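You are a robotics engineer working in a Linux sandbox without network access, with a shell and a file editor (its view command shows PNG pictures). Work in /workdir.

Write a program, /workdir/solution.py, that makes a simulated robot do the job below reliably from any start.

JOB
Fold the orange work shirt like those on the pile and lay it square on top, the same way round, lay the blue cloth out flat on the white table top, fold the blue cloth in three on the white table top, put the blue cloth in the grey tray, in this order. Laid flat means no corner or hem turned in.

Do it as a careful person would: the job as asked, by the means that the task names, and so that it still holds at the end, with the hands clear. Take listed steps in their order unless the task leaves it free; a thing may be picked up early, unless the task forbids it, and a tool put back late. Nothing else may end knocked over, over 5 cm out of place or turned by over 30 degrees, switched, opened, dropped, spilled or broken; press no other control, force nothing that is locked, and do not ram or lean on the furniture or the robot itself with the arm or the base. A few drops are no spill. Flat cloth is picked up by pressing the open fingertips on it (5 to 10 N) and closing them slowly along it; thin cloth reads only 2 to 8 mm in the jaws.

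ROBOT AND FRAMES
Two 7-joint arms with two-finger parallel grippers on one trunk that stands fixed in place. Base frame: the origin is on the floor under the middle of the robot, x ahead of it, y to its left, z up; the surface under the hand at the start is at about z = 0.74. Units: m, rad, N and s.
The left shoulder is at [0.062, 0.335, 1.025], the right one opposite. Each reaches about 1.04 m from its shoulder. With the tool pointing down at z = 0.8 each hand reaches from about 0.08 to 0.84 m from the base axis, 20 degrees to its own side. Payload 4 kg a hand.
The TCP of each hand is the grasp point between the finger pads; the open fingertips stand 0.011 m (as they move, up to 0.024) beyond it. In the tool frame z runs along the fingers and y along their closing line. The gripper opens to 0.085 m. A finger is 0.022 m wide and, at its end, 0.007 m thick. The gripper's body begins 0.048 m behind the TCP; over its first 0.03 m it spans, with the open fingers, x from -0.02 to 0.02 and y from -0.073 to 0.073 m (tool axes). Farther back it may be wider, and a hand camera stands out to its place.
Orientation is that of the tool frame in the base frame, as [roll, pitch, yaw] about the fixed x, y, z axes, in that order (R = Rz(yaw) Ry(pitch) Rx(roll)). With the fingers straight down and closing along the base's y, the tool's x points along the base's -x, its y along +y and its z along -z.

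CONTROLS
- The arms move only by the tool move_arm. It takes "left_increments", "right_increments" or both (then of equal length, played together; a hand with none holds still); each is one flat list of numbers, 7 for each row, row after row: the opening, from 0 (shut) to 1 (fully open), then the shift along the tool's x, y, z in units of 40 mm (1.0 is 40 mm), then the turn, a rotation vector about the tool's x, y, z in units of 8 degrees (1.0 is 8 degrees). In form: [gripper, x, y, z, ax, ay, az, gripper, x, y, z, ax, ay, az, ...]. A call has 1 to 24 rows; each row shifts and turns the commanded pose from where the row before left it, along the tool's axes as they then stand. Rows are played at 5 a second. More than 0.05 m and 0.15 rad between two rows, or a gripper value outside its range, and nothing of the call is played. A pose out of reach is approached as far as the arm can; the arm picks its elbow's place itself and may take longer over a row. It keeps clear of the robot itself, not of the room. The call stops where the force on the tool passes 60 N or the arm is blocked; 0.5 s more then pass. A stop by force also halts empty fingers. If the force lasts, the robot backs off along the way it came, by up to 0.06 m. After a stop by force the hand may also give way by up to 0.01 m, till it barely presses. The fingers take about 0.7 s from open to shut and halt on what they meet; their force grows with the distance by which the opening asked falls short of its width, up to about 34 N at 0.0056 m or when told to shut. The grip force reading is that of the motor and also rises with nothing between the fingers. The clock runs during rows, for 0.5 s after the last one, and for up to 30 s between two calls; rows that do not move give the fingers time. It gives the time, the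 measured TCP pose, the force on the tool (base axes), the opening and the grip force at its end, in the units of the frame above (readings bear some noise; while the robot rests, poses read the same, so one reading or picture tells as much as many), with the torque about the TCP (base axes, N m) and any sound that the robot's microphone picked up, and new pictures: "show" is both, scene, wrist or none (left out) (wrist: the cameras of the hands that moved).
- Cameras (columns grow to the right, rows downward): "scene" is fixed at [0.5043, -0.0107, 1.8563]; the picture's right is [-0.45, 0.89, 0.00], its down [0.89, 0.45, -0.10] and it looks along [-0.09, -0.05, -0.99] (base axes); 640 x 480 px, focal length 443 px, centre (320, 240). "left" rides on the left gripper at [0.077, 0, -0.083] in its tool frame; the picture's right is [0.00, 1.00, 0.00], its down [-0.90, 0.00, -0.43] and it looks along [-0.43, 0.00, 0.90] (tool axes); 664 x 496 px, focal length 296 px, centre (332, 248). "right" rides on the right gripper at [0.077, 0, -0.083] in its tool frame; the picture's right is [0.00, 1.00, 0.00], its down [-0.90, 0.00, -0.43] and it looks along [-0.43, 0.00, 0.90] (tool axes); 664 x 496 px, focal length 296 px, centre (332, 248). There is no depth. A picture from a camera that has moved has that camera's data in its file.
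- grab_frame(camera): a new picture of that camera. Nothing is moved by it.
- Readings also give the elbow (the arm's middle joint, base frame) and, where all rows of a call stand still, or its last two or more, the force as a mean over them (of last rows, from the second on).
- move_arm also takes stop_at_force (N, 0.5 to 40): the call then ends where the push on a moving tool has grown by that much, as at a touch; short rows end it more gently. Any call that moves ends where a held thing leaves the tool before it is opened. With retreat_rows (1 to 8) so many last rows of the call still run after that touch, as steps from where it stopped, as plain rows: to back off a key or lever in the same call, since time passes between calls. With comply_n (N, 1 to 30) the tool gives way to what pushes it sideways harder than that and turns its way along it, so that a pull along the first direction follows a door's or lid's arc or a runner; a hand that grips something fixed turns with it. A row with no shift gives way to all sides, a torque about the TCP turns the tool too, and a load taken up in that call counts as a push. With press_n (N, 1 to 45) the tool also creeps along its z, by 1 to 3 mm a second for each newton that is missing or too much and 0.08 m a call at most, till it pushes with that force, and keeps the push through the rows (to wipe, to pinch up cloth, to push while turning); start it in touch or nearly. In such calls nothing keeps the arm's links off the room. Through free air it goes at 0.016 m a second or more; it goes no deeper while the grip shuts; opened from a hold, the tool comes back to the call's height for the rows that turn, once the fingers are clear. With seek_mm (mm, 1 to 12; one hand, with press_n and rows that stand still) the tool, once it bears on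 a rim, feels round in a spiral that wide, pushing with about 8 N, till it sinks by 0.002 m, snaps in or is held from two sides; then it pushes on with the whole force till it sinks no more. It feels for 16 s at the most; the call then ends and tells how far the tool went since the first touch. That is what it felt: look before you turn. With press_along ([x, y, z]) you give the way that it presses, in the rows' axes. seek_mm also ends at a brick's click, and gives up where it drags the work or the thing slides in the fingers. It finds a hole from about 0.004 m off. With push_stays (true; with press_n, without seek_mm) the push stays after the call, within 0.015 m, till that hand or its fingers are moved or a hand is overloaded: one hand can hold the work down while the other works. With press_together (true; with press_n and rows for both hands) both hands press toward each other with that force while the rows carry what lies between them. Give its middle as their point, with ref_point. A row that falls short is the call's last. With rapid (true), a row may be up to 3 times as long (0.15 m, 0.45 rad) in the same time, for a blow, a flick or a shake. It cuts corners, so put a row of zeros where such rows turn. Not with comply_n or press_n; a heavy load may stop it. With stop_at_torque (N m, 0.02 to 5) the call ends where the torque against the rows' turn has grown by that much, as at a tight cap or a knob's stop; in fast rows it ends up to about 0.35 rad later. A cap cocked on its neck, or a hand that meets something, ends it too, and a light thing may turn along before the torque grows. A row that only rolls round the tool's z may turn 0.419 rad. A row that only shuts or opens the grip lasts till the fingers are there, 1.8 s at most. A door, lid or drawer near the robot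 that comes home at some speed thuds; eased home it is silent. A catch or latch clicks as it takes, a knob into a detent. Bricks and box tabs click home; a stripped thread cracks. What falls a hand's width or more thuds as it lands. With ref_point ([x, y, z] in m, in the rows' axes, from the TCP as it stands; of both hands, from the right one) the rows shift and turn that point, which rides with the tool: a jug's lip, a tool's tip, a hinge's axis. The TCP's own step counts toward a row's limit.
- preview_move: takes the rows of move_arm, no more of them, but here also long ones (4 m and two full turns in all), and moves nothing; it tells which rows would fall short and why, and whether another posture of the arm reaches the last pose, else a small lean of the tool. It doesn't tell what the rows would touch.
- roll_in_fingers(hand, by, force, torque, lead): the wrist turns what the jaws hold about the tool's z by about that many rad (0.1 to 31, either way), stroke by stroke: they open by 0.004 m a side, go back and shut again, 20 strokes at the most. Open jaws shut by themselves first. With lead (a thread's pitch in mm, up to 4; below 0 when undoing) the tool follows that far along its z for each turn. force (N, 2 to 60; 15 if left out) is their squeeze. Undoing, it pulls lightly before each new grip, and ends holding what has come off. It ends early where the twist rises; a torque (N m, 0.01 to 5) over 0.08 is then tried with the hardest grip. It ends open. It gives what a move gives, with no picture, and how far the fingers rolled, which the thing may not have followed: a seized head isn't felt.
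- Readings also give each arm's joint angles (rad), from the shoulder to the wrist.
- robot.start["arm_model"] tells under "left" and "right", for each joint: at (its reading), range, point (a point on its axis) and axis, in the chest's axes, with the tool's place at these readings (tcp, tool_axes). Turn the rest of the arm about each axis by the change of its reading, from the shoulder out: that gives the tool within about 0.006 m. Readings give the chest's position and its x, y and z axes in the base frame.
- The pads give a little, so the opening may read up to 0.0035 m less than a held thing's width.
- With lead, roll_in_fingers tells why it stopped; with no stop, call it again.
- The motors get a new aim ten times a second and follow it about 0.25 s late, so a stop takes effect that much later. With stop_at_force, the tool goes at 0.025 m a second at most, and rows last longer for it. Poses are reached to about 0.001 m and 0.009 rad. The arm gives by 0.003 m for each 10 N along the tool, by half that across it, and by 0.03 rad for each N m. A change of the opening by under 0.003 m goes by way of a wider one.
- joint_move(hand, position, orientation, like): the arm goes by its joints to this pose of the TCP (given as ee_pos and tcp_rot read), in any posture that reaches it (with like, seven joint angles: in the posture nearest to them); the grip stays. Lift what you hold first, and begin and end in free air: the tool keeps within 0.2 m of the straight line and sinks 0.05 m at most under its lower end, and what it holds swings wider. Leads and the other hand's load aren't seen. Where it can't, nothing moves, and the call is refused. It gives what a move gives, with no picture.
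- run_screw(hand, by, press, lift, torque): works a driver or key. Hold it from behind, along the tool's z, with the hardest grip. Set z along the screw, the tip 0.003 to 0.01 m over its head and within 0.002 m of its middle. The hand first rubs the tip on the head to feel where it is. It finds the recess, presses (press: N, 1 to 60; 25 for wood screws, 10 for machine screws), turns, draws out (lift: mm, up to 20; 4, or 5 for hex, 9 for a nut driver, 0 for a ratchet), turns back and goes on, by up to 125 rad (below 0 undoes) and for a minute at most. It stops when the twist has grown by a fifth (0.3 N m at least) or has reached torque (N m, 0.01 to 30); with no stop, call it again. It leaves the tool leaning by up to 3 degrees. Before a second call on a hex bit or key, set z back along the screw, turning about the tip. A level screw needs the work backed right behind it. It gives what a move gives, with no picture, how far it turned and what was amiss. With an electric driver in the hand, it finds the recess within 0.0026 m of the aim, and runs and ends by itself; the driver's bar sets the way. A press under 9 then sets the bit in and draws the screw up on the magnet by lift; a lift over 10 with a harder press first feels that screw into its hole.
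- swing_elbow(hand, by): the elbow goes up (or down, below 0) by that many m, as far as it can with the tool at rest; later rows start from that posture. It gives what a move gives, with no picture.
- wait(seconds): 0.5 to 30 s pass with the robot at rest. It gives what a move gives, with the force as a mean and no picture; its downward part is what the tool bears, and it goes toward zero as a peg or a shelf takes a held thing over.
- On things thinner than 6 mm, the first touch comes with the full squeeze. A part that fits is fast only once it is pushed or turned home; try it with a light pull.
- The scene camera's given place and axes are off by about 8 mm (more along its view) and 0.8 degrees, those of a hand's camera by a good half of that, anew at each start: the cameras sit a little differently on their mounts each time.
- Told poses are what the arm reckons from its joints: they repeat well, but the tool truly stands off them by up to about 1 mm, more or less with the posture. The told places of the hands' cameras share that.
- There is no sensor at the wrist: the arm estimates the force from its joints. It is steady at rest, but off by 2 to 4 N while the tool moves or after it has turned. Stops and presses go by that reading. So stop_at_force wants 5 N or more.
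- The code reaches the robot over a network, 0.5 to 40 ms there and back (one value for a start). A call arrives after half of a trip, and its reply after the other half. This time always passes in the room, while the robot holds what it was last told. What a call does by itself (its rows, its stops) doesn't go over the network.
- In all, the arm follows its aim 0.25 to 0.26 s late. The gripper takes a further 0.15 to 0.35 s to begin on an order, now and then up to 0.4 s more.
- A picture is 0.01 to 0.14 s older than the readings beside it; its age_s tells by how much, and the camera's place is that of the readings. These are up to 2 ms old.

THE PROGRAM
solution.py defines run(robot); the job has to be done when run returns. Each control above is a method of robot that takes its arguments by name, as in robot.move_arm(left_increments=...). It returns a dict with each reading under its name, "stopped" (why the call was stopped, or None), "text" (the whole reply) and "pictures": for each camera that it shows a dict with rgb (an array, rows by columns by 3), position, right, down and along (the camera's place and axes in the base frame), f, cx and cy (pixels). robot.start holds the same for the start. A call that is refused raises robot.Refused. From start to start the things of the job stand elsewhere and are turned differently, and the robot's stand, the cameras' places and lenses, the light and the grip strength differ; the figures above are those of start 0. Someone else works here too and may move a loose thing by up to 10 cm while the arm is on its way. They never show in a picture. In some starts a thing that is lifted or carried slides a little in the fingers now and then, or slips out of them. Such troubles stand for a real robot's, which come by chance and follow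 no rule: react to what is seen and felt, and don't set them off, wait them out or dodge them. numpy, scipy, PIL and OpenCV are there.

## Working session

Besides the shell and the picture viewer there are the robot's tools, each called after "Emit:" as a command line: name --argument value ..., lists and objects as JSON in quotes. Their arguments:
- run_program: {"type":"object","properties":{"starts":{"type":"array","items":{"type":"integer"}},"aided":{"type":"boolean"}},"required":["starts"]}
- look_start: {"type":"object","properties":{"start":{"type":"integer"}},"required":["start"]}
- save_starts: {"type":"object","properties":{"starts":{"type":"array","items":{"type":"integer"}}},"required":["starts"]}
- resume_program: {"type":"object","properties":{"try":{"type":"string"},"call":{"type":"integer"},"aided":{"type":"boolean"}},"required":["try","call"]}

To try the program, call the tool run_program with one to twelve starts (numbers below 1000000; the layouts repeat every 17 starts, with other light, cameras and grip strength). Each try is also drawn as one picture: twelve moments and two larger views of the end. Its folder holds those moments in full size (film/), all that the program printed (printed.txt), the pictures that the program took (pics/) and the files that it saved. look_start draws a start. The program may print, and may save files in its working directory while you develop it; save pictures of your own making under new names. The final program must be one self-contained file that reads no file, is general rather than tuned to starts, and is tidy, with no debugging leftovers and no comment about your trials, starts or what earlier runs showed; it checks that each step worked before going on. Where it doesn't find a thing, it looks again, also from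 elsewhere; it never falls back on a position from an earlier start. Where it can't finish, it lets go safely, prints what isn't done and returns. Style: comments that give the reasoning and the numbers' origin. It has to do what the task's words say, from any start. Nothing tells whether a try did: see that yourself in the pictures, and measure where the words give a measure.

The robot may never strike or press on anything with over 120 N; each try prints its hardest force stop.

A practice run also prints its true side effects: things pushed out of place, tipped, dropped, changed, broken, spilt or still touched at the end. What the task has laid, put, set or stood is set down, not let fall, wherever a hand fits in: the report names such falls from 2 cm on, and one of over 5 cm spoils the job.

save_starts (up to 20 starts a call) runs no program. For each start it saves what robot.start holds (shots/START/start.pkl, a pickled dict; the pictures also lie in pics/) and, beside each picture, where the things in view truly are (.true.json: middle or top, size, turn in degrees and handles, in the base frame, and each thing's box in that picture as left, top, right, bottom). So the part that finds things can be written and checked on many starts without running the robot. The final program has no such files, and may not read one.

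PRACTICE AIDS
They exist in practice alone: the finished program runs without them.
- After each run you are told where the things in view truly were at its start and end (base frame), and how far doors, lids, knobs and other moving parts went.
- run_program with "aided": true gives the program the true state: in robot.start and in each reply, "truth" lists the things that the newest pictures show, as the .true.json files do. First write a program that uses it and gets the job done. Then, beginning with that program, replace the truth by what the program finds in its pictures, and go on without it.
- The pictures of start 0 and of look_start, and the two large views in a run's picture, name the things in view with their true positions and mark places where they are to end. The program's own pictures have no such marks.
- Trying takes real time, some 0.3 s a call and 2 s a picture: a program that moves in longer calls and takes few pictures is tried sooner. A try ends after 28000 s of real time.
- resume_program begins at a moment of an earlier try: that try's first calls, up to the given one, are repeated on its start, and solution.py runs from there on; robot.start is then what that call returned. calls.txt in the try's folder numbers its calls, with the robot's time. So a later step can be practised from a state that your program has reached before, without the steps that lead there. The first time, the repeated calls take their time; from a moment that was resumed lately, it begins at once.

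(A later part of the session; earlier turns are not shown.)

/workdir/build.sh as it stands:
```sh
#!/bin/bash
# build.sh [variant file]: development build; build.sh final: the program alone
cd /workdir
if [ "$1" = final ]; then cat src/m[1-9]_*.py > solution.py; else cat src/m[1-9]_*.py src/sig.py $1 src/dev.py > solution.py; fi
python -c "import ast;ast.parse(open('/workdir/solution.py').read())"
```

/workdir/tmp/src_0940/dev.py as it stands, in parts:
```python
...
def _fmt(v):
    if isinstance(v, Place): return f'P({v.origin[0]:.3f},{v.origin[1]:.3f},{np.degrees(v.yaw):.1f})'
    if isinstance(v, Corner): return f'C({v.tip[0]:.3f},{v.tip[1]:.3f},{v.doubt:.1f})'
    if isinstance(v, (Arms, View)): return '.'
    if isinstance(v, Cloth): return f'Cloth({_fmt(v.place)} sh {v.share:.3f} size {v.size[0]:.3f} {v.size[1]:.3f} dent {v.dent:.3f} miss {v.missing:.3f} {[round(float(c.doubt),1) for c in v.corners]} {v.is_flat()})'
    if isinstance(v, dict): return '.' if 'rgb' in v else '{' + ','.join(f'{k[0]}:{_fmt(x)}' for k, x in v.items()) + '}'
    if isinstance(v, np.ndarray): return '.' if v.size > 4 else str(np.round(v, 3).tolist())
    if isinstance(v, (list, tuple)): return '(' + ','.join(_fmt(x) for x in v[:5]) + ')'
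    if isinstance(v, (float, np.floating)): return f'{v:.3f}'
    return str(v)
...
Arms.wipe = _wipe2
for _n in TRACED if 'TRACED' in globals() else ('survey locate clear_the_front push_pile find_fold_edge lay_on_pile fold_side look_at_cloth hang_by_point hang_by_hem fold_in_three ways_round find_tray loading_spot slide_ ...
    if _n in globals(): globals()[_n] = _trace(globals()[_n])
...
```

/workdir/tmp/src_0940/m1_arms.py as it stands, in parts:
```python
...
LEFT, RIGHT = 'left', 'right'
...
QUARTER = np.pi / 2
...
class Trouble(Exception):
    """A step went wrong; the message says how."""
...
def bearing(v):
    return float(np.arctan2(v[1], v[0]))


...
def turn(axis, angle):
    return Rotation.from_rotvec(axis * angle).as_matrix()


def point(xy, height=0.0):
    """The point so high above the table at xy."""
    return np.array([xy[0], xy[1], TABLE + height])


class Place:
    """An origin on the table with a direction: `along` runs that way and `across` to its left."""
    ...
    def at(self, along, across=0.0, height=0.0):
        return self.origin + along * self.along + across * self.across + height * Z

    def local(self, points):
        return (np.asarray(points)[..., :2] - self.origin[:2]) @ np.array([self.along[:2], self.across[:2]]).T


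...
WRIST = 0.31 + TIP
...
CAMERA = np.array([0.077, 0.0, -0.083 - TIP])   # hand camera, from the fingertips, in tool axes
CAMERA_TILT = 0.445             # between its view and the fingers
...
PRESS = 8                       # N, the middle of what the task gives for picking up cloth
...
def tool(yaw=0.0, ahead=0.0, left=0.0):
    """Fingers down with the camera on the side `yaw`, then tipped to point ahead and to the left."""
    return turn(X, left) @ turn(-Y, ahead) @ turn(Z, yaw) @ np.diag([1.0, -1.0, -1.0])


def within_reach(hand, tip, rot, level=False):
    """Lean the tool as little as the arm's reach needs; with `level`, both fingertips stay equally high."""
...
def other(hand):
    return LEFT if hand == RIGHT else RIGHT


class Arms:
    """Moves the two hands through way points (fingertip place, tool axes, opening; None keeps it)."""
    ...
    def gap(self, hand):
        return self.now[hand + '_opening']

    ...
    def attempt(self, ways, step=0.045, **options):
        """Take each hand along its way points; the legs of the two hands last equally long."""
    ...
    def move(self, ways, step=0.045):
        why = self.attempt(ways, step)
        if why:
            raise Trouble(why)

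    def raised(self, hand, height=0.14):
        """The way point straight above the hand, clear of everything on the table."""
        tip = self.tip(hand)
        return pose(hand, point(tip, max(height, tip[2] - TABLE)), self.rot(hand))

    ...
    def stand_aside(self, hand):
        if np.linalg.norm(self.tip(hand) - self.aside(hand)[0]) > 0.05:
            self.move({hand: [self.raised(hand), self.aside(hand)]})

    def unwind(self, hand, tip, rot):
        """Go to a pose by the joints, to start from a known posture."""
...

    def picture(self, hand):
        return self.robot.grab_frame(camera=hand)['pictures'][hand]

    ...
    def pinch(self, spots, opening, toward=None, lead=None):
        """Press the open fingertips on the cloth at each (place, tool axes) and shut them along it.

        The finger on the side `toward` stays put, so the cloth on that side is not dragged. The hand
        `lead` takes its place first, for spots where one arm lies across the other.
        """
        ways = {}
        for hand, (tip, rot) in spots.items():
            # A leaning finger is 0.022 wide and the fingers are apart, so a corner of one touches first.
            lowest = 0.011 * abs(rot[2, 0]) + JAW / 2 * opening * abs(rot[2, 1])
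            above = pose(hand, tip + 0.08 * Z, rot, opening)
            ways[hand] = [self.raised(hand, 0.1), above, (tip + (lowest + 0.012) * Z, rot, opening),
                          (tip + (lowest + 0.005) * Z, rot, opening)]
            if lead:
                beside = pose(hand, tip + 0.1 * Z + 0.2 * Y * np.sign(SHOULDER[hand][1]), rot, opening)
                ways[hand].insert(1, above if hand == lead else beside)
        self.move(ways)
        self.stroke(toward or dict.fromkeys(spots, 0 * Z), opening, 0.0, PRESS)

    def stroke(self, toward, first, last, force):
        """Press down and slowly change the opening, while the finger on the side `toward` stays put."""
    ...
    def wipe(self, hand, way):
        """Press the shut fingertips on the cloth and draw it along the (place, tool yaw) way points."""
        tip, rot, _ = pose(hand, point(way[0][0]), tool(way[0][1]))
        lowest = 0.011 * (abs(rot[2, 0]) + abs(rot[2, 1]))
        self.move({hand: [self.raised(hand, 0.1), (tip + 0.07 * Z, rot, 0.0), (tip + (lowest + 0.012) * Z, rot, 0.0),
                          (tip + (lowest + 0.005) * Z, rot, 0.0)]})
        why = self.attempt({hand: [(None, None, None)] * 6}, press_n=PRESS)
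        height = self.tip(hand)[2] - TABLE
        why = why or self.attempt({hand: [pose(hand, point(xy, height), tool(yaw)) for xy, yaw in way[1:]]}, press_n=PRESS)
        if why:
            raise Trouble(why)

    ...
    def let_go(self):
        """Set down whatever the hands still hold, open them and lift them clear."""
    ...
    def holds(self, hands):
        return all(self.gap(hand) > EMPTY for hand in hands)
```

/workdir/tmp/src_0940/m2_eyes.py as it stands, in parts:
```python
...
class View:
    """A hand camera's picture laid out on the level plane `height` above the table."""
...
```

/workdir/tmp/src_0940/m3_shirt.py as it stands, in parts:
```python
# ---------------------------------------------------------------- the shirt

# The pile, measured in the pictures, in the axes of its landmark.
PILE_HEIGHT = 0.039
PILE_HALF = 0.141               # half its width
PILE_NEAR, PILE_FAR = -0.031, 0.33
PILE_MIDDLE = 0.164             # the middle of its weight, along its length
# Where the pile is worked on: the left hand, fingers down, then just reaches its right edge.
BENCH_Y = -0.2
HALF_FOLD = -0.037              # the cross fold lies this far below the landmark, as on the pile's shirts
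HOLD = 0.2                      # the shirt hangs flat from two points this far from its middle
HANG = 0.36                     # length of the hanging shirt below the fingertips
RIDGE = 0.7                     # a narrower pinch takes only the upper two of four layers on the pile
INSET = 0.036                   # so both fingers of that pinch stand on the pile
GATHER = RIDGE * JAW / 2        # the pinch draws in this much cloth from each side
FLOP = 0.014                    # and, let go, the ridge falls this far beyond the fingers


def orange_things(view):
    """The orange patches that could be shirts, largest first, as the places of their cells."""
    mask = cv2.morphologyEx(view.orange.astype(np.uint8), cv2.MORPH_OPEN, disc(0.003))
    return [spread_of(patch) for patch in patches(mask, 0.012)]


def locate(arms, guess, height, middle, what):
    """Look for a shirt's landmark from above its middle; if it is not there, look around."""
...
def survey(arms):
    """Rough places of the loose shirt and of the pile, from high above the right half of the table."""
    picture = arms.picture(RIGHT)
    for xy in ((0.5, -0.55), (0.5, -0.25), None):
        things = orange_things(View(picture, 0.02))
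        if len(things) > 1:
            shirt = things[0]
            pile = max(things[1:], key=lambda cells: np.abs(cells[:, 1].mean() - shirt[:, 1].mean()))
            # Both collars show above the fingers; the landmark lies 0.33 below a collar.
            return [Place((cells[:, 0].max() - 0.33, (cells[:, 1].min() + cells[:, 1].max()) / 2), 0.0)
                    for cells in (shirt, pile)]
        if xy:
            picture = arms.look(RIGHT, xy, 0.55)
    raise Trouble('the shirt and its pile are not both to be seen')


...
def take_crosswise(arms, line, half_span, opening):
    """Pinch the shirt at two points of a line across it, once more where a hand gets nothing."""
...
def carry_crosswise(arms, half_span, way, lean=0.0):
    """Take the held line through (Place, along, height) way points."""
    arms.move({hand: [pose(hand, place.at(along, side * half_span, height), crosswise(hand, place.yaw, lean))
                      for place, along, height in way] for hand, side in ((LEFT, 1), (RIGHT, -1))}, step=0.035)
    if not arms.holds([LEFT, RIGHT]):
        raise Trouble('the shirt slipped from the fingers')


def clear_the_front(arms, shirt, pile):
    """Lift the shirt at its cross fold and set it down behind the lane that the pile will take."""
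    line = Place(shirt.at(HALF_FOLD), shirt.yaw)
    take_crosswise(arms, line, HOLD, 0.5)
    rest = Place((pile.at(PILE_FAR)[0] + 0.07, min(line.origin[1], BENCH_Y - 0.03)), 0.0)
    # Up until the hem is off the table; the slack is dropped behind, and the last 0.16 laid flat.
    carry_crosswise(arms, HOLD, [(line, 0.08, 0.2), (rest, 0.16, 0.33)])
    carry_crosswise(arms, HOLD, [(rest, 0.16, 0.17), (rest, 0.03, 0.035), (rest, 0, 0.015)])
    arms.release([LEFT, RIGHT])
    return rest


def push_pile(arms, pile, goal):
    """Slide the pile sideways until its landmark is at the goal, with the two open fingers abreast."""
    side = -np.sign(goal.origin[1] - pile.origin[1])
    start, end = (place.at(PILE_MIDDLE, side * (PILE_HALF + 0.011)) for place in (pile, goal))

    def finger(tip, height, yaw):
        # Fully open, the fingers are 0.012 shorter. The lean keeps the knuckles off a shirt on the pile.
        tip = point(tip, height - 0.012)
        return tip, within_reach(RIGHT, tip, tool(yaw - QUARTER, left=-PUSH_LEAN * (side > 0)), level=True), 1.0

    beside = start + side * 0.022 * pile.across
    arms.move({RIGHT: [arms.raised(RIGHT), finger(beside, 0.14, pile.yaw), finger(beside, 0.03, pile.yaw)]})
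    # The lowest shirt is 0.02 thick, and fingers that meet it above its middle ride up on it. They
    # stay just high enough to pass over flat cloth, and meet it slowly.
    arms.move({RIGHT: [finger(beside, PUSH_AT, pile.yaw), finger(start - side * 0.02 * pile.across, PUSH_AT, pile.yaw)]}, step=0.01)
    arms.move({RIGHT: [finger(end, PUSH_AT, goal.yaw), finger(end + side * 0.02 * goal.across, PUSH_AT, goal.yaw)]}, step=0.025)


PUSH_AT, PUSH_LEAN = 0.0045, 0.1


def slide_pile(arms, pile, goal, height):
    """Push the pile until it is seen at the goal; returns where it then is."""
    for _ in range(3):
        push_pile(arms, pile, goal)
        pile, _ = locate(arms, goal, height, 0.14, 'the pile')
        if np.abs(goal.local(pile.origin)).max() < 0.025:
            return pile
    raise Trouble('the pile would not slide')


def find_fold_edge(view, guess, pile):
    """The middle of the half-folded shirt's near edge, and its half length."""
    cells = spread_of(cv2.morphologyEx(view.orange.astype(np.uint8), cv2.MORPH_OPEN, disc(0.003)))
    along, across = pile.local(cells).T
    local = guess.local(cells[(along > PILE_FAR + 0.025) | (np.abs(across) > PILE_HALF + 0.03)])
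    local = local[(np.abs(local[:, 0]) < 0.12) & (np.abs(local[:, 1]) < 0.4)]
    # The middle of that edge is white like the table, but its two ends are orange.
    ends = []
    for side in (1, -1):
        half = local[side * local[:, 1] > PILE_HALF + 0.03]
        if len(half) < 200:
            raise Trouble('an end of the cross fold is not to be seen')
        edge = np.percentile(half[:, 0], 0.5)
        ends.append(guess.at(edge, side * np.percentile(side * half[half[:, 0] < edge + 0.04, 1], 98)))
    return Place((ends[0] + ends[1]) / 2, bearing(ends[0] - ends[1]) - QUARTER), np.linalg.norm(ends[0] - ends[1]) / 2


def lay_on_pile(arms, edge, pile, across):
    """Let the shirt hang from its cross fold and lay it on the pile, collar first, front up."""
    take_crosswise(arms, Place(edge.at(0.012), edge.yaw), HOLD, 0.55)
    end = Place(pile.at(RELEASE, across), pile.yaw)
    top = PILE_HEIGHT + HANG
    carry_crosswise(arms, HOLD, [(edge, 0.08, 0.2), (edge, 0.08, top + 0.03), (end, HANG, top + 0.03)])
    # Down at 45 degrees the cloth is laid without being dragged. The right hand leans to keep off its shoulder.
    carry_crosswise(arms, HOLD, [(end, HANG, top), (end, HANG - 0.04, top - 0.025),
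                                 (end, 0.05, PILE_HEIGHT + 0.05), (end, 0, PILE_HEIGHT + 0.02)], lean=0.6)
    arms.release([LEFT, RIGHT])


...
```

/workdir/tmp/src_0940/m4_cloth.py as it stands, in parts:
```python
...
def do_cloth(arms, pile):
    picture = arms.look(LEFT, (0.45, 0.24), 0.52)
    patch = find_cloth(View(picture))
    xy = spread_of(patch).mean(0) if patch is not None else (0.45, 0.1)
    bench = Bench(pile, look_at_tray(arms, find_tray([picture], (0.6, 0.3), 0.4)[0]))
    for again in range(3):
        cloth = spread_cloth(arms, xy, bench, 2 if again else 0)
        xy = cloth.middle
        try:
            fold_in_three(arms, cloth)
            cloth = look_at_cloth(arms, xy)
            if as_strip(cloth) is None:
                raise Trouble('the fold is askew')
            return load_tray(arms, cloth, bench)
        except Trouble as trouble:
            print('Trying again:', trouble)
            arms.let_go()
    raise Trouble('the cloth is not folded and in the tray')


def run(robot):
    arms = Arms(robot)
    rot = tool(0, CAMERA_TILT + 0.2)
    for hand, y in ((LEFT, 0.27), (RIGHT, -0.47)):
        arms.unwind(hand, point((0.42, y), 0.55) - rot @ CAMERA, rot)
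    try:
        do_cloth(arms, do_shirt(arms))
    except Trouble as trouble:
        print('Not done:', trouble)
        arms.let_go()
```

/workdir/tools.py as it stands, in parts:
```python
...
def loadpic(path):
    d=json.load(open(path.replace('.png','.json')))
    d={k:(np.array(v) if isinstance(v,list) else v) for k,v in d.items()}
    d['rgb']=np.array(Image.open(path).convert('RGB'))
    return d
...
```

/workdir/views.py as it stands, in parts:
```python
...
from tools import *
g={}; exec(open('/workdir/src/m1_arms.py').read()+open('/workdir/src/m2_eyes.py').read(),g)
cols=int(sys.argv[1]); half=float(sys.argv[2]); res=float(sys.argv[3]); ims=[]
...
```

View /workdir/tmp/m.jpg

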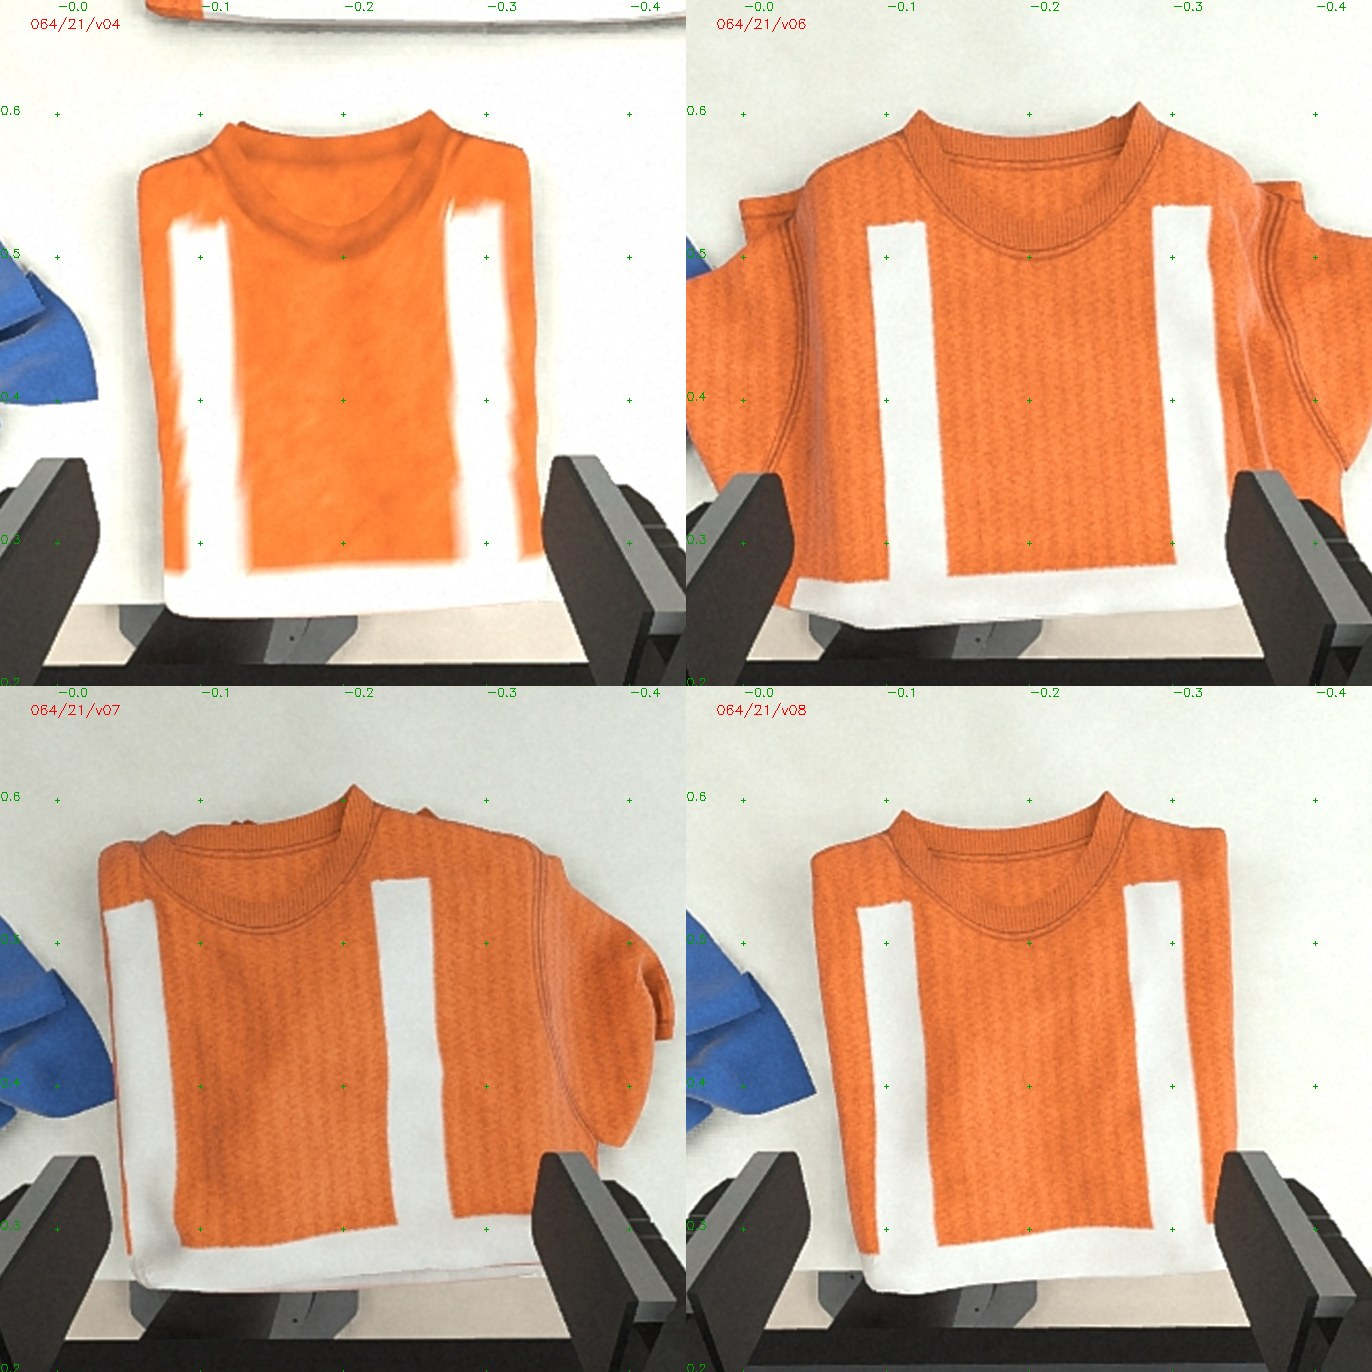

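```bash
cd /workdir && cp -r src tmp/src_1045 && python - <<'E'
import re
p='src/m1_arms.py'; s=open(p).read()
s=s.replace('''    def picture(self, hand):
''','''    def approach(self, ways):
        """Come down to where work begins. A shoulder may come out mirrored on that way, and would then
        soon wind up to its stop; so that hand goes up, takes a known posture and comes down again."""
        self.move(ways)
        for hand, way in ways.items():
            if self.now[hand + '_joint angles'][1] < -0.3:
                up = self.raised(hand, 0.2)
                self.move({hand: [up]})
                self.unwind(hand, *up[:2])
                self.move({hand: way[-2:]})

    def picture(self, hand):
''')
s=s.replace('''        self.move(ways)
        self.stroke(toward or''','''        self.approach(ways)
        self.stroke(toward or''')
s=s.replace('''        self.move({hand: [self.raised(hand, 0.1), (tip + 0.07 * Z, rot, 0.0), (tip + (lowest + 0.012) * Z, rot, 0.0),
                          (tip + (lowest + 0.005) * Z, rot, 0.0)]})''','''        self.approach({hand: [self.raised(hand, 0.1)]
                       + [(tip + height * Z, rot, 0.0) for height in (0.07, lowest + 0.012, lowest + 0.005)]})''')
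open(p,'w').write(s)

p='src/m3_shirt.py'; s=open(p).read()
head=s[:s.index('def orange_things')]
new_head='''# ---------------------------------------------------------------- the shirt

# The pile and the shirt, measured in the pictures, in the axes of their landmark.
PILE_HEIGHT = 0.039
PILE_HALF = 0.141               # half its width
PILE_NEAR, PILE_FAR = -0.031, 0.33
PILE_MIDDLE = 0.164             # the middle of its weight, along its length
SLEEVE_END = 0.372              # from the middle of the flat shirt
HALF_FOLD = -0.044              # a cross fold here, less what its rounding takes, gives the pile's length
HANG = 0.365                    # length of the shirt that hangs from that fold, below the fingertips
HOLD = 0.2                      # it hangs flat from two points this far from its middle
BENCH_Y = -0.2                  # where the pile is worked on: the left hand just reaches its right edge
SIDE_GRIPS = {LEFT: 0.005, RIGHT: 0.23}     # along a side fold: near the cross fold, and just short of the hem
RIDGE = 0.7                     # opening for that pinch; a narrower one takes only two of the four layers
FOUR_LAYERS = 0.005             # two layers read less than this in the jaws
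# For each side fold: how far from the shirt's middle it is pinched, and how far from the pile's it is let go.
# Both fingers must stand on the pile, so the left fold is pinched too far in and laid too far out. The right
# fold then draws the front across, and the left one rolls into its place. Let go, a ridge falls 0.014 outward.
SIDE_FOLDS = {1: (0.121, 0.147), -1: (0.149, PILE_HALF - 0.014)}
TAPER = {LEFT: 0.0, RIGHT: 0.011}           # the sleeves' bulk swells the folds by this much at the shoulders


'''
s=s.replace(head,new_head)
a=s.index('def push_pile'); b=s.index('def find_fold_edge')
s=s[:a]+'''def push_pile(arms, pile, goal):
    """Slide the pile sideways until its landmark is at the goal, with the two open fingers abreast."""
    side = -np.sign(goal.origin[1] - pile.origin[1])

    def finger(place, gap, height):
        # Fully open, the fingers are 0.012 shorter. A lean of 0.1 keeps the knuckles off a shirt on the pile.
        tip = place.at(PILE_MIDDLE, side * (PILE_HALF + 0.011 + gap), height - 0.012)
        return tip, within_reach(RIGHT, tip, tool(place.yaw - QUARTER, left=-0.1 * (side > 0)), level=True), 1.0

    arms.approach({RIGHT: [arms.raised(RIGHT), finger(pile, 0.022, 0.14), finger(pile, 0.022, 0.1)]})
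    # Should the pile have been moved under the hand, a touch ends this move and it is looked at again.
    if arms.attempt({RIGHT: [finger(pile, 0.022, 0.03)]}, stop_at_force=10):
        return
    # The lowest shirt is 0.02 thick, and fingers that meet it above its middle ride up on it. They
    # stay just high enough to pass over flat cloth, and meet it slowly.
    low = 0.0045
    if not arms.attempt({RIGHT: [finger(pile, 0.022, low), finger(pile, -0.02, low)]}, 0.01):
        arms.attempt({RIGHT: [finger(goal, 0, low), finger(goal, 0.02, low)]}, 0.025)


def slide_pile(arms, pile, goal, height):
    """Push the pile, whose top is at that height, until it is seen at the goal; returns where it then is."""
    for _ in range(4):
        push_pile(arms, pile, goal)
        side = -np.sign(goal.origin[1] - pile.origin[1])
        beside = Place((pile.origin[0], arms.tip(RIGHT)[1] - side * (PILE_HALF + 0.03)), goal.yaw)
        pile, _ = locate(arms, beside, height, 0.14, 'the pile')
        if abs(goal.local(pile.origin)[1]) < 0.025:
            return pile
    raise Trouble('the pile would not slide')


'''+s[b:]
a=s.index('def lay_on_pile')
s=s[:a]+'''def lay_on_pile(arms, edge, pile):
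    """Let the shirt hang from its cross fold and lay it on the pile, collar first, front up."""
    take_crosswise(arms, Place(edge.at(0.012), edge.yaw), HOLD, 0.55)
    # The pinch has gathered 0.035 of the length, which falls toward the robot when it is let go. A little to
    # the right, the left fold line comes to lie well on the pile.
    end = Place(pile.at(HALF_FOLD + 0.035, -0.009), pile.yaw)
    top = PILE_HEIGHT + HANG
    carry_crosswise(arms, HOLD, [(edge, 0.08, 0.2), (edge, 0.08, top + 0.03), (end, HANG, top + 0.03)])
    # Down at 45 degrees the cloth is laid without being dragged. The right hand leans to keep off its shoulder.
    carry_crosswise(arms, HOLD, [(end, HANG, top), (end, HANG - 0.04, top - 0.025),
                                 (end, 0.05, PILE_HEIGHT + 0.05), (end, 0, PILE_HEIGHT + 0.02)], lean=0.6)
    arms.release([LEFT, RIGHT])


def fold_side(arms, shirt, pile, side):
    """Fold one side under (side 1 is the left): lift the fold line until the sleeve hangs free, carry
    it inward over the pile and lay it back down, so that the sleeve ends up beneath the front."""
    line, release = SIDE_FOLDS[side]
    starts = {hand: shirt.at(along, side * (line - TAPER[hand]), PILE_HEIGHT) for hand, along in SIDE_GRIPS.items()}
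    # The leaning fingers leave the cloth about 0.006 nearer to the robot than their tips.
    ends = {hand: pile.at(along + 0.006, side * (release - TAPER[hand]), PILE_HEIGHT) for hand, along in SIDE_GRIPS.items()}
    # Both hands lean so that the left wrist, under the right arm, keeps 0.27 ahead of the shoulders.
    rot = turn(Z, pile.yaw) @ tool(0, -np.arcsin(np.clip((0.33 - starts[LEFT][0]) / WRIST, 0, 0.5)))
    arms.pinch({hand: (tip, rot) for hand, tip in starts.items()}, RIDGE, lead=RIGHT)
    for hand in starts:
        for _ in range(2):
            if arms.gap(hand) < FOUR_LAYERS:
                arms.release([hand], RIDGE + 0.1)
                arms.stroke({hand: 0 * Z}, RIDGE + 0.1, 0.0, PRESS)
    if arms.holds(starts):
        # Lifted, the wrists lean apart to let the arms pass each other.
        apart = {LEFT: -0.6 if side > 0 else -0.3, RIGHT: 0.3}

        def carry(base, way):
            arms.move({hand: [(tip - side * inward * pile.across + height * Z, turn(X, apart[hand] * lean) @ rot, None)
                              for inward, height, lean in way] for hand, tip in base.items()}, step=0.03)

        # At the top of the way the sleeve's end hangs just over the place where it is to lie.
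        sleeve = SLEEVE_END - line - 0.01
        inward = sleeve + 0.01 + side * (starts[RIGHT] - ends[RIGHT]) @ pile.across
        carry(starts, [(0.06, 0.08, 0.6), (inward, sleeve + 0.02, 1)])
        carry(ends, [(sleeve - 0.01, sleeve - 0.02, 1), (0.045, 0.04, 0.5), (0, 0.015, 0.3)])
    arms.release(starts, 0.35)


def overhang(view, pile):
    """How far the shirt reaches beyond the pile's left (1) and right (-1) edge, and beyond its far one (0)."""
    along, across = pile.local(orange_things(view)[0]).T
    return {side: np.percentile(side * across, 99.9) - PILE_HALF if side else np.percentile(along, 99.9) - PILE_FAR
            for side in (1, -1, 0)}


def fold_on_pile(arms, edge, pile):
    """Lay the half-folded shirt on the pile and fold both sides under; a side that still hangs out is folded again."""
    lay_on_pile(arms, edge, pile)
    shirt, view = locate(arms, pile, PILE_HEIGHT + 0.008, 0.14, 'the shirt')
    # Each fold raises the front by its layers. The left one lies 0.03 out until the right one is made.
    for side, height, allowed in ((1, 0.016, 0.06), (-1, 0.028, 0.03)):
        for _ in range(3):
            fold_side(arms, shirt, pile, side)
            shirt, view = locate(arms, pile, PILE_HEIGHT + height, 0.14, 'the shirt')
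            if overhang(view, pile)[side] < allowed:
                break
    # The task's 0.025, and 0.005 for the camera.
    if max(*map(abs, overhang(view, pile).values()), *np.abs(pile.local(shirt.origin))) > 0.03:
        raise Trouble('the shirt does not lie square on the pile')


def do_shirt(arms):
    """Fold the shirt onto its pile; returns the pile's Place."""
    shirt, pile = survey(arms)
    shirt, _ = locate(arms, shirt, 0.004, 0.08, 'the shirt')
    edge = clear_the_front(arms, shirt, pile)
    home, _ = locate(arms, pile, PILE_HEIGHT, 0.14, 'the pile')
    pile = slide_pile(arms, home, Place((home.origin[0], BENCH_Y), 0.0), PILE_HEIGHT)
    try:
        fold_on_pile(arms, find_fold_edge(View(arms.picture(RIGHT), 0.008), edge, pile), pile)
    except Trouble:
        # The pile goes back in any case.
        arms.let_go()
        arms.stand_aside(LEFT)
        push_pile(arms, pile, home)
        raise
    slide_pile(arms, pile, home, PILE_HEIGHT + 0.028)
    return home


'''
s=s.replace('''"""The middle of the half-folded shirt's near edge, and its half length."""''','''"""The middle of the half-folded shirt's near edge."""''')
s=s.replace('''bearing(ends[0] - ends[1]) - QUARTER), np.linalg.norm(ends[0] - ends[1]) / 2''','''bearing(ends[0] - ends[1]) - QUARTER)''')
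open(p,'w').write(s)
p='src/dev.py'; s=open(p).read()
s=s.replace("lay_on_pile fold_side look_at_cloth","lay_on_pile fold_side overhang look_at_cloth").replace("f'{k[0]}:{_fmt(x)}'","f'{str(k)[:2]}:{_fmt(x)}'")
open(p,'w').write(s)
E
cat > tmp/t_over.py <<'E'
import sys; sys.path.insert(0,'/workdir')
from tools import *
g={}; exec(''.join(open(f'/workdir/src/{n}.py').read() for n in ('m1_arms','m2_eyes','m3_shirt')),g)
for s,p in ((18,(0.280,-0.214,2.9)),(20,(0.281,-0.210,2.9)),(21,(0.285,-0.207,2.9)),(24,(0.283,-0.206,1.8))):
    pile=g['Place'](p[:2],np.radians(p[2]))
    for v,h in (('v04',0),('v06',.008),('v07',.016),('v08',.028)):
        view=g['View'](loadpic(f'/workdir/runs/064_start{s}/{v}.png'),0.039+h)
        sh=g['find_panel'](view,pile)
        print(s,v,{k:round(float(x),3) for k,x in g['overhang'](view,pile).items()},pile.local(sh.origin).round(3),[len(t) for t in g['orange_things'](view)])
E
python tmp/t_over.py
```

```text
18 v04 {1: -0.004, -1: -0.004, 0: -0.018} [0. 0.] [26673, 7615, 7311, 7081]
18 v06 {1: 0.109, -1: 0.117, 0: -0.004} [-0.002 -0.014] [50415]
18 v07 {1: 0.017, -1: 0.079, 0: -0.005} [0.009 0.043] [37081]
18 v08 {1: -0.001, -1: 0.005, 0: -0.015} [0.011 0.003] [28438]
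20 v04 {1: -0.004, -1: -0.005, 0: -0.019} [-0.001  0.   ] [26852, 7636, 6972, 6803]
20 v06 {1: 0.109, -1: 0.12, 0: -0.002} [ 0.003 -0.012] [49851]
20 v07 {1: 0.021, -1: 0.08, 0: -0.008} [0.007 0.044] [37602]
20 v08 {1: 0.005, -1: 0.01, 0: -0.015} [0.012 0.002] [29411]
21 v04 {1: -0.004, -1: -0.005, 0: -0.02} [0. 0.] [26384, 7362, 6721, 6136]
21 v06 {1: 0.113, -1: 0.12, 0: -0.016} [-0.006 -0.016] [48240]
21 v07 {1: 0.023, -1: 0.091, 0: -0.012} [0.006 0.046] [36656]
21 v08 {1: 0.006, -1: 0.006, 0: -0.017} [ 0.011 -0.004] [28266]
24 v04 {1: -0.003, -1: -0.004, 0: -0.018} [-0.001 -0.001] [26875, 7593, 6996, 6614]
24 v06 {1: 0.12, -1: 0.123, 0: -0.013} [-0.007 -0.012] [49944]
24 v07 {1: 0.021, -1: 0.074, 0: -0.012} [0.004 0.05 ] [37547]
24 v08 {1: 0.004, -1: 0.006, 0: -0.012} [0.012 0.002] [29154]
```

```bash
cd /workdir && python - <<'E'
p='src/m3_shirt.py'; s=open(p).read()
s=s.replace("PILE_NEAR, PILE_FAR = -0.031, 0.33","PILE_NEAR, PILE_FAR = -0.031, 0.311")
s=s.replace('''            # Both collars show above the fingers; the landmark lies 0.33 below a collar.
            return [Place((cells[:, 0].max() - 0.33, ''','''            # Both collars show above the fingers, so the landmarks are reckoned from them.
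            return [Place((cells[:, 0].max() - PILE_FAR - 0.02, ''')
s=s.replace("pile.at(PILE_FAR)[0] + 0.07","pile.at(PILE_FAR)[0] + 0.09").replace("along > PILE_FAR + 0.025","along > PILE_FAR + 0.045")
s=s.replace('''    # The leaning fingers leave the cloth about 0.006 nearer to the robot than their tips.
    ends = {hand: pile.at(along + 0.006, side''','''    ends = {hand: pile.at(along, side''')
s=s.replace("The left one lies 0.03 out until","The left one lies 0.02 out until").replace("((1, 0.016, 0.06), (-1, 0.028, 0.03))","((1, 0.016, 0.055), (-1, 0.028, 0.03))")
open(p,'w').write(s)
p='src/m4_cloth.py'; s=open(p).read()
a=s.index('def run(robot)')
s=s[:a]+'''def run(robot):
    arms = Arms(robot)
    # Start from a known posture, with the cameras looking a little ahead over the table.
    rot = tool(0, CAMERA_TILT + 0.2)
    for hand, y in ((LEFT, 0.27), (RIGHT, -0.47)):
        arms.unwind(hand, point((0.42, y), 0.55) - rot @ CAMERA, rot)
    left_over = 'the shirt is not folded on its pile, and the cloth is not begun'
    try:
        pile = do_shirt(arms)
        left_over = 'the cloth is not folded in the tray'
        do_cloth(arms, pile)
    except (Trouble, robot.Refused) as trouble:
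        arms.let_go()
        print(f'Not done: {left_over} ({trouble}).')
'''
s=s.replace("raise Trouble('the cloth is not folded and in the tray')","raise Trouble('three tries have failed')")
open(p,'w').write(s)
E
./build.sh ""
```

```text
(no output)
```

Emit:
run_program --starts '[100,101,102,103]' --aided true

```text
start 100: the program ran to its end; ended at 348 s after 105 calls; force stops 0; side effects: none; picture: runs/065_start100/film.png
truly, at the start (base frame, m): orange work shirt middle [0.695, -0.2, 0.742], its own corners (two of the hem, then the upper outer ends) [[0.328, 0.049, 0.742], [0.328, -0.449, 0.742], [0.877, -0.562, 0.741], [0.877, 0.162, 0.741]], the middle of its top edge [1.009, -0.2, 0.742], 100% lying open; blue cloth middle [0.468, 0.207, 0.754], its own corners [[0.387, 0.282, 0.742], [0.434, 0.205, 0.741], [0.446, 0.084, 0.741], [0.542, 0.184, 0.787]], 39% lying open; white table top top [0.68, -0.2, 0.74], turned -90.0 degrees; wash tray top [0.63, 0.28, 0.744], turned -90.0 degrees; grey tray middle [0.63, 0.28, 0.757], turned -90.0 degrees
truly, at the end (base frame, m): orange work shirt middle [0.465, -0.634, 0.79], its own corners (two of the hem, then the upper outer ends) [[0.602, -0.583, 0.781], [0.578, -0.646, 0.781], [0.496, -0.601, 0.786], [0.514, -0.677, 0.78]], the middle of its top edge [0.656, -0.621, 0.781], 30% lying open; blue cloth middle [0.634, 0.274, 0.751], its own corners [[0.596, 0.402, 0.745], [0.631, 0.15, 0.745], [0.664, 0.142, 0.751], [0.652, 0.402, 0.75]], 33% lying open; white table top top [0.68, -0.2, 0.74], turned -90.0 degrees; wash tray top [0.63, 0.28, 0.744], turned -90.0 degrees; folded orange work shirt middle [0.493, -0.629, 0.769], turned -87.0 degrees; folded orange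 work shirt middle [0.51, -0.627, 0.749], turned -89.0 degrees; grey tray middle [0.63, 0.28, 0.757], turned -90.0 degrees

start 101: the program ran to its end; ended at 339 s after 104 calls; force stops 0; side effects: none; picture: runs/065_start101/film.png
truly, at the start (base frame, m): orange work shirt middle [0.595, -0.35, 0.742], its own corners (two of the hem, then the upper outer ends) [[0.228, -0.101, 0.742], [0.228, -0.599, 0.742], [0.777, -0.712, 0.741], [0.777, 0.012, 0.741]], the middle of its top edge [0.909, -0.35, 0.742], 100% lying open; blue cloth middle [0.369, 0.057, 0.753], its own corners [[0.287, 0.132, 0.742], [0.334, 0.055, 0.741], [0.346, -0.066, 0.741], [0.502, 0.037, 0.741]], 43% lying open; white table top top [0.58, -0.35, 0.74], turned -90.0 degrees; wash tray top [0.561, 0.213, 0.744], turned 97.0 degrees; grey tray middle [0.561, 0.213, 0.757], turned 97.0 degrees
truly, at the end (base frame, m): orange work shirt middle [0.356, -0.793, 0.796], its own corners (two of the hem, then the upper outer ends) [[0.338, -0.747, 0.781], [0.472, -0.786, 0.781], [0.399, -0.772, 0.798], [0.415, -0.75, 0.807]], the middle of its top edge [0.551, -0.78, 0.781], 28% lying open; blue cloth middle [0.555, 0.211, 0.751], its own corners [[0.501, 0.331, 0.745], [0.531, 0.077, 0.746], [0.615, 0.076, 0.745], [0.603, 0.337, 0.745]], 38% lying open; white table top top [0.58, -0.35, 0.74], turned -90.0 degrees; wash tray top [0.561, 0.213, 0.744], turned 97.0 degrees; grey tray middle [0.561, 0.213, 0.757], turned 97.0 degrees; folded orange work shirt middle [0.386, -0.778, 0.769], turned -89.0 degrees; folded orange work shirt middle [0.403, -0.778, 0.749], turned -90.0 degrees

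start 102: the program ran to its end; ended at 375 s after 122 calls; force stops 0; side effects: none; picture: runs/065_start102/film.png
truly, at the start (base frame, m): orange work shirt middle [0.645, -0.35, 0.742], its own corners (two of the hem, then the upper outer ends) [[0.278, -0.101, 0.742], [0.278, -0.599, 0.742], [0.827, -0.712, 0.741], [0.827, 0.012, 0.741]], the middle of its top edge [0.959, -0.35, 0.742], 100% lying open; blue cloth middle [0.419, 0.057, 0.753], its own corners [[0.337, 0.132, 0.742], [0.384, 0.055, 0.741], [0.396, -0.066, 0.741], [0.552, 0.037, 0.741]], 43% lying open; white table top top [0.63, -0.35, 0.74], turned -90.0 degrees; wash tray top [0.561, 0.265, 0.744], turned 2.0 degrees; grey tray middle [0.561, 0.265, 0.757], turned 2.0 degrees
truly, at the end (base frame, m): orange work shirt middle [0.407, -0.778, 0.796], its own corners (two of the hem, then the upper outer ends) [[0.536, -0.76, 0.781], [0.513, -0.779, 0.789], [0.455, -0.742, 0.793], [0.45, -0.813, 0.78]], the middle of its top edge [0.597, -0.769, 0.781], 29% lying open; blue cloth middle [0.565, 0.257, 0.752], its own corners [[0.7, 0.239, 0.749], [0.69, 0.287, 0.745], [0.433, 0.292, 0.748], [0.439, 0.207, 0.75]], 31% lying open; white table top top [0.63, -0.35, 0.74], turned -90.0 degrees; wash tray top [0.561, 0.265, 0.744], turned 1.0 degrees; grey tray middle [0.561, 0.265, 0.757], turned 1.0 degrees; folded orange work shirt middle [0.437, -0.777, 0.769], turned -89.0 degrees; folded orange work shirt middle [0.453, -0.777, 0.749], turned -90.0 degrees

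start 103: the program ran to its end; ended at 318 s after 105 calls; force stops 0; side effects: none; picture: runs/065_start103/film.png
truly, at the start (base frame, m): orange work shirt middle [0.645, -0.15, 0.742], its own corners (two of the hem, then the upper outer ends) [[0.278, 0.099, 0.742], [0.278, -0.399, 0.742], [0.827, -0.512, 0.741], [0.827, 0.212, 0.741]], the middle of its top edge [0.959, -0.15, 0.742], 100% lying open; blue cloth middle [0.418, 0.257, 0.754], its own corners [[0.337, 0.332, 0.742], [0.384, 0.255, 0.741], [0.396, 0.134, 0.741], [0.492, 0.234, 0.787]], 39% lying open; white table top top [0.63, -0.15, 0.74], turned -90.0 degrees; wash tray top [0.58, 0.33, 0.744], turned -90.0 degrees; grey tray middle [0.58, 0.33, 0.757], turned -90.0 degrees
truly, at the end (base frame, m): orange work shirt middle [0.4, -0.583, 0.793], its own corners (two of the hem, then the upper outer ends) [[0.552, -0.552, 0.781], [0.42, -0.562, 0.787], [0.451, -0.547, 0.788], [0.472, -0.651, 0.781]], the middle of its top edge [0.602, -0.587, 0.781], 29% lying open; blue cloth middle [0.587, 0.326, 0.752], its own corners [[0.534, 0.443, 0.745], [0.607, 0.209, 0.745], [0.643, 0.211, 0.751], [0.604, 0.465, 0.754]], 31% lying open; white table top top [0.63, -0.15, 0.74], turned -90.0 degrees; wash tray top [0.58, 0.33, 0.744], turned -90.0 degrees; folded orange work shirt middle [0.436, -0.583, 0.769], turned -88.0 degrees; folded orange work shirt middle [0.452, -0.582, 0.749], turned -90.0 degrees; grey tray middle [0.58, 0.33, 0.757], turned -90.0 degrees
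```

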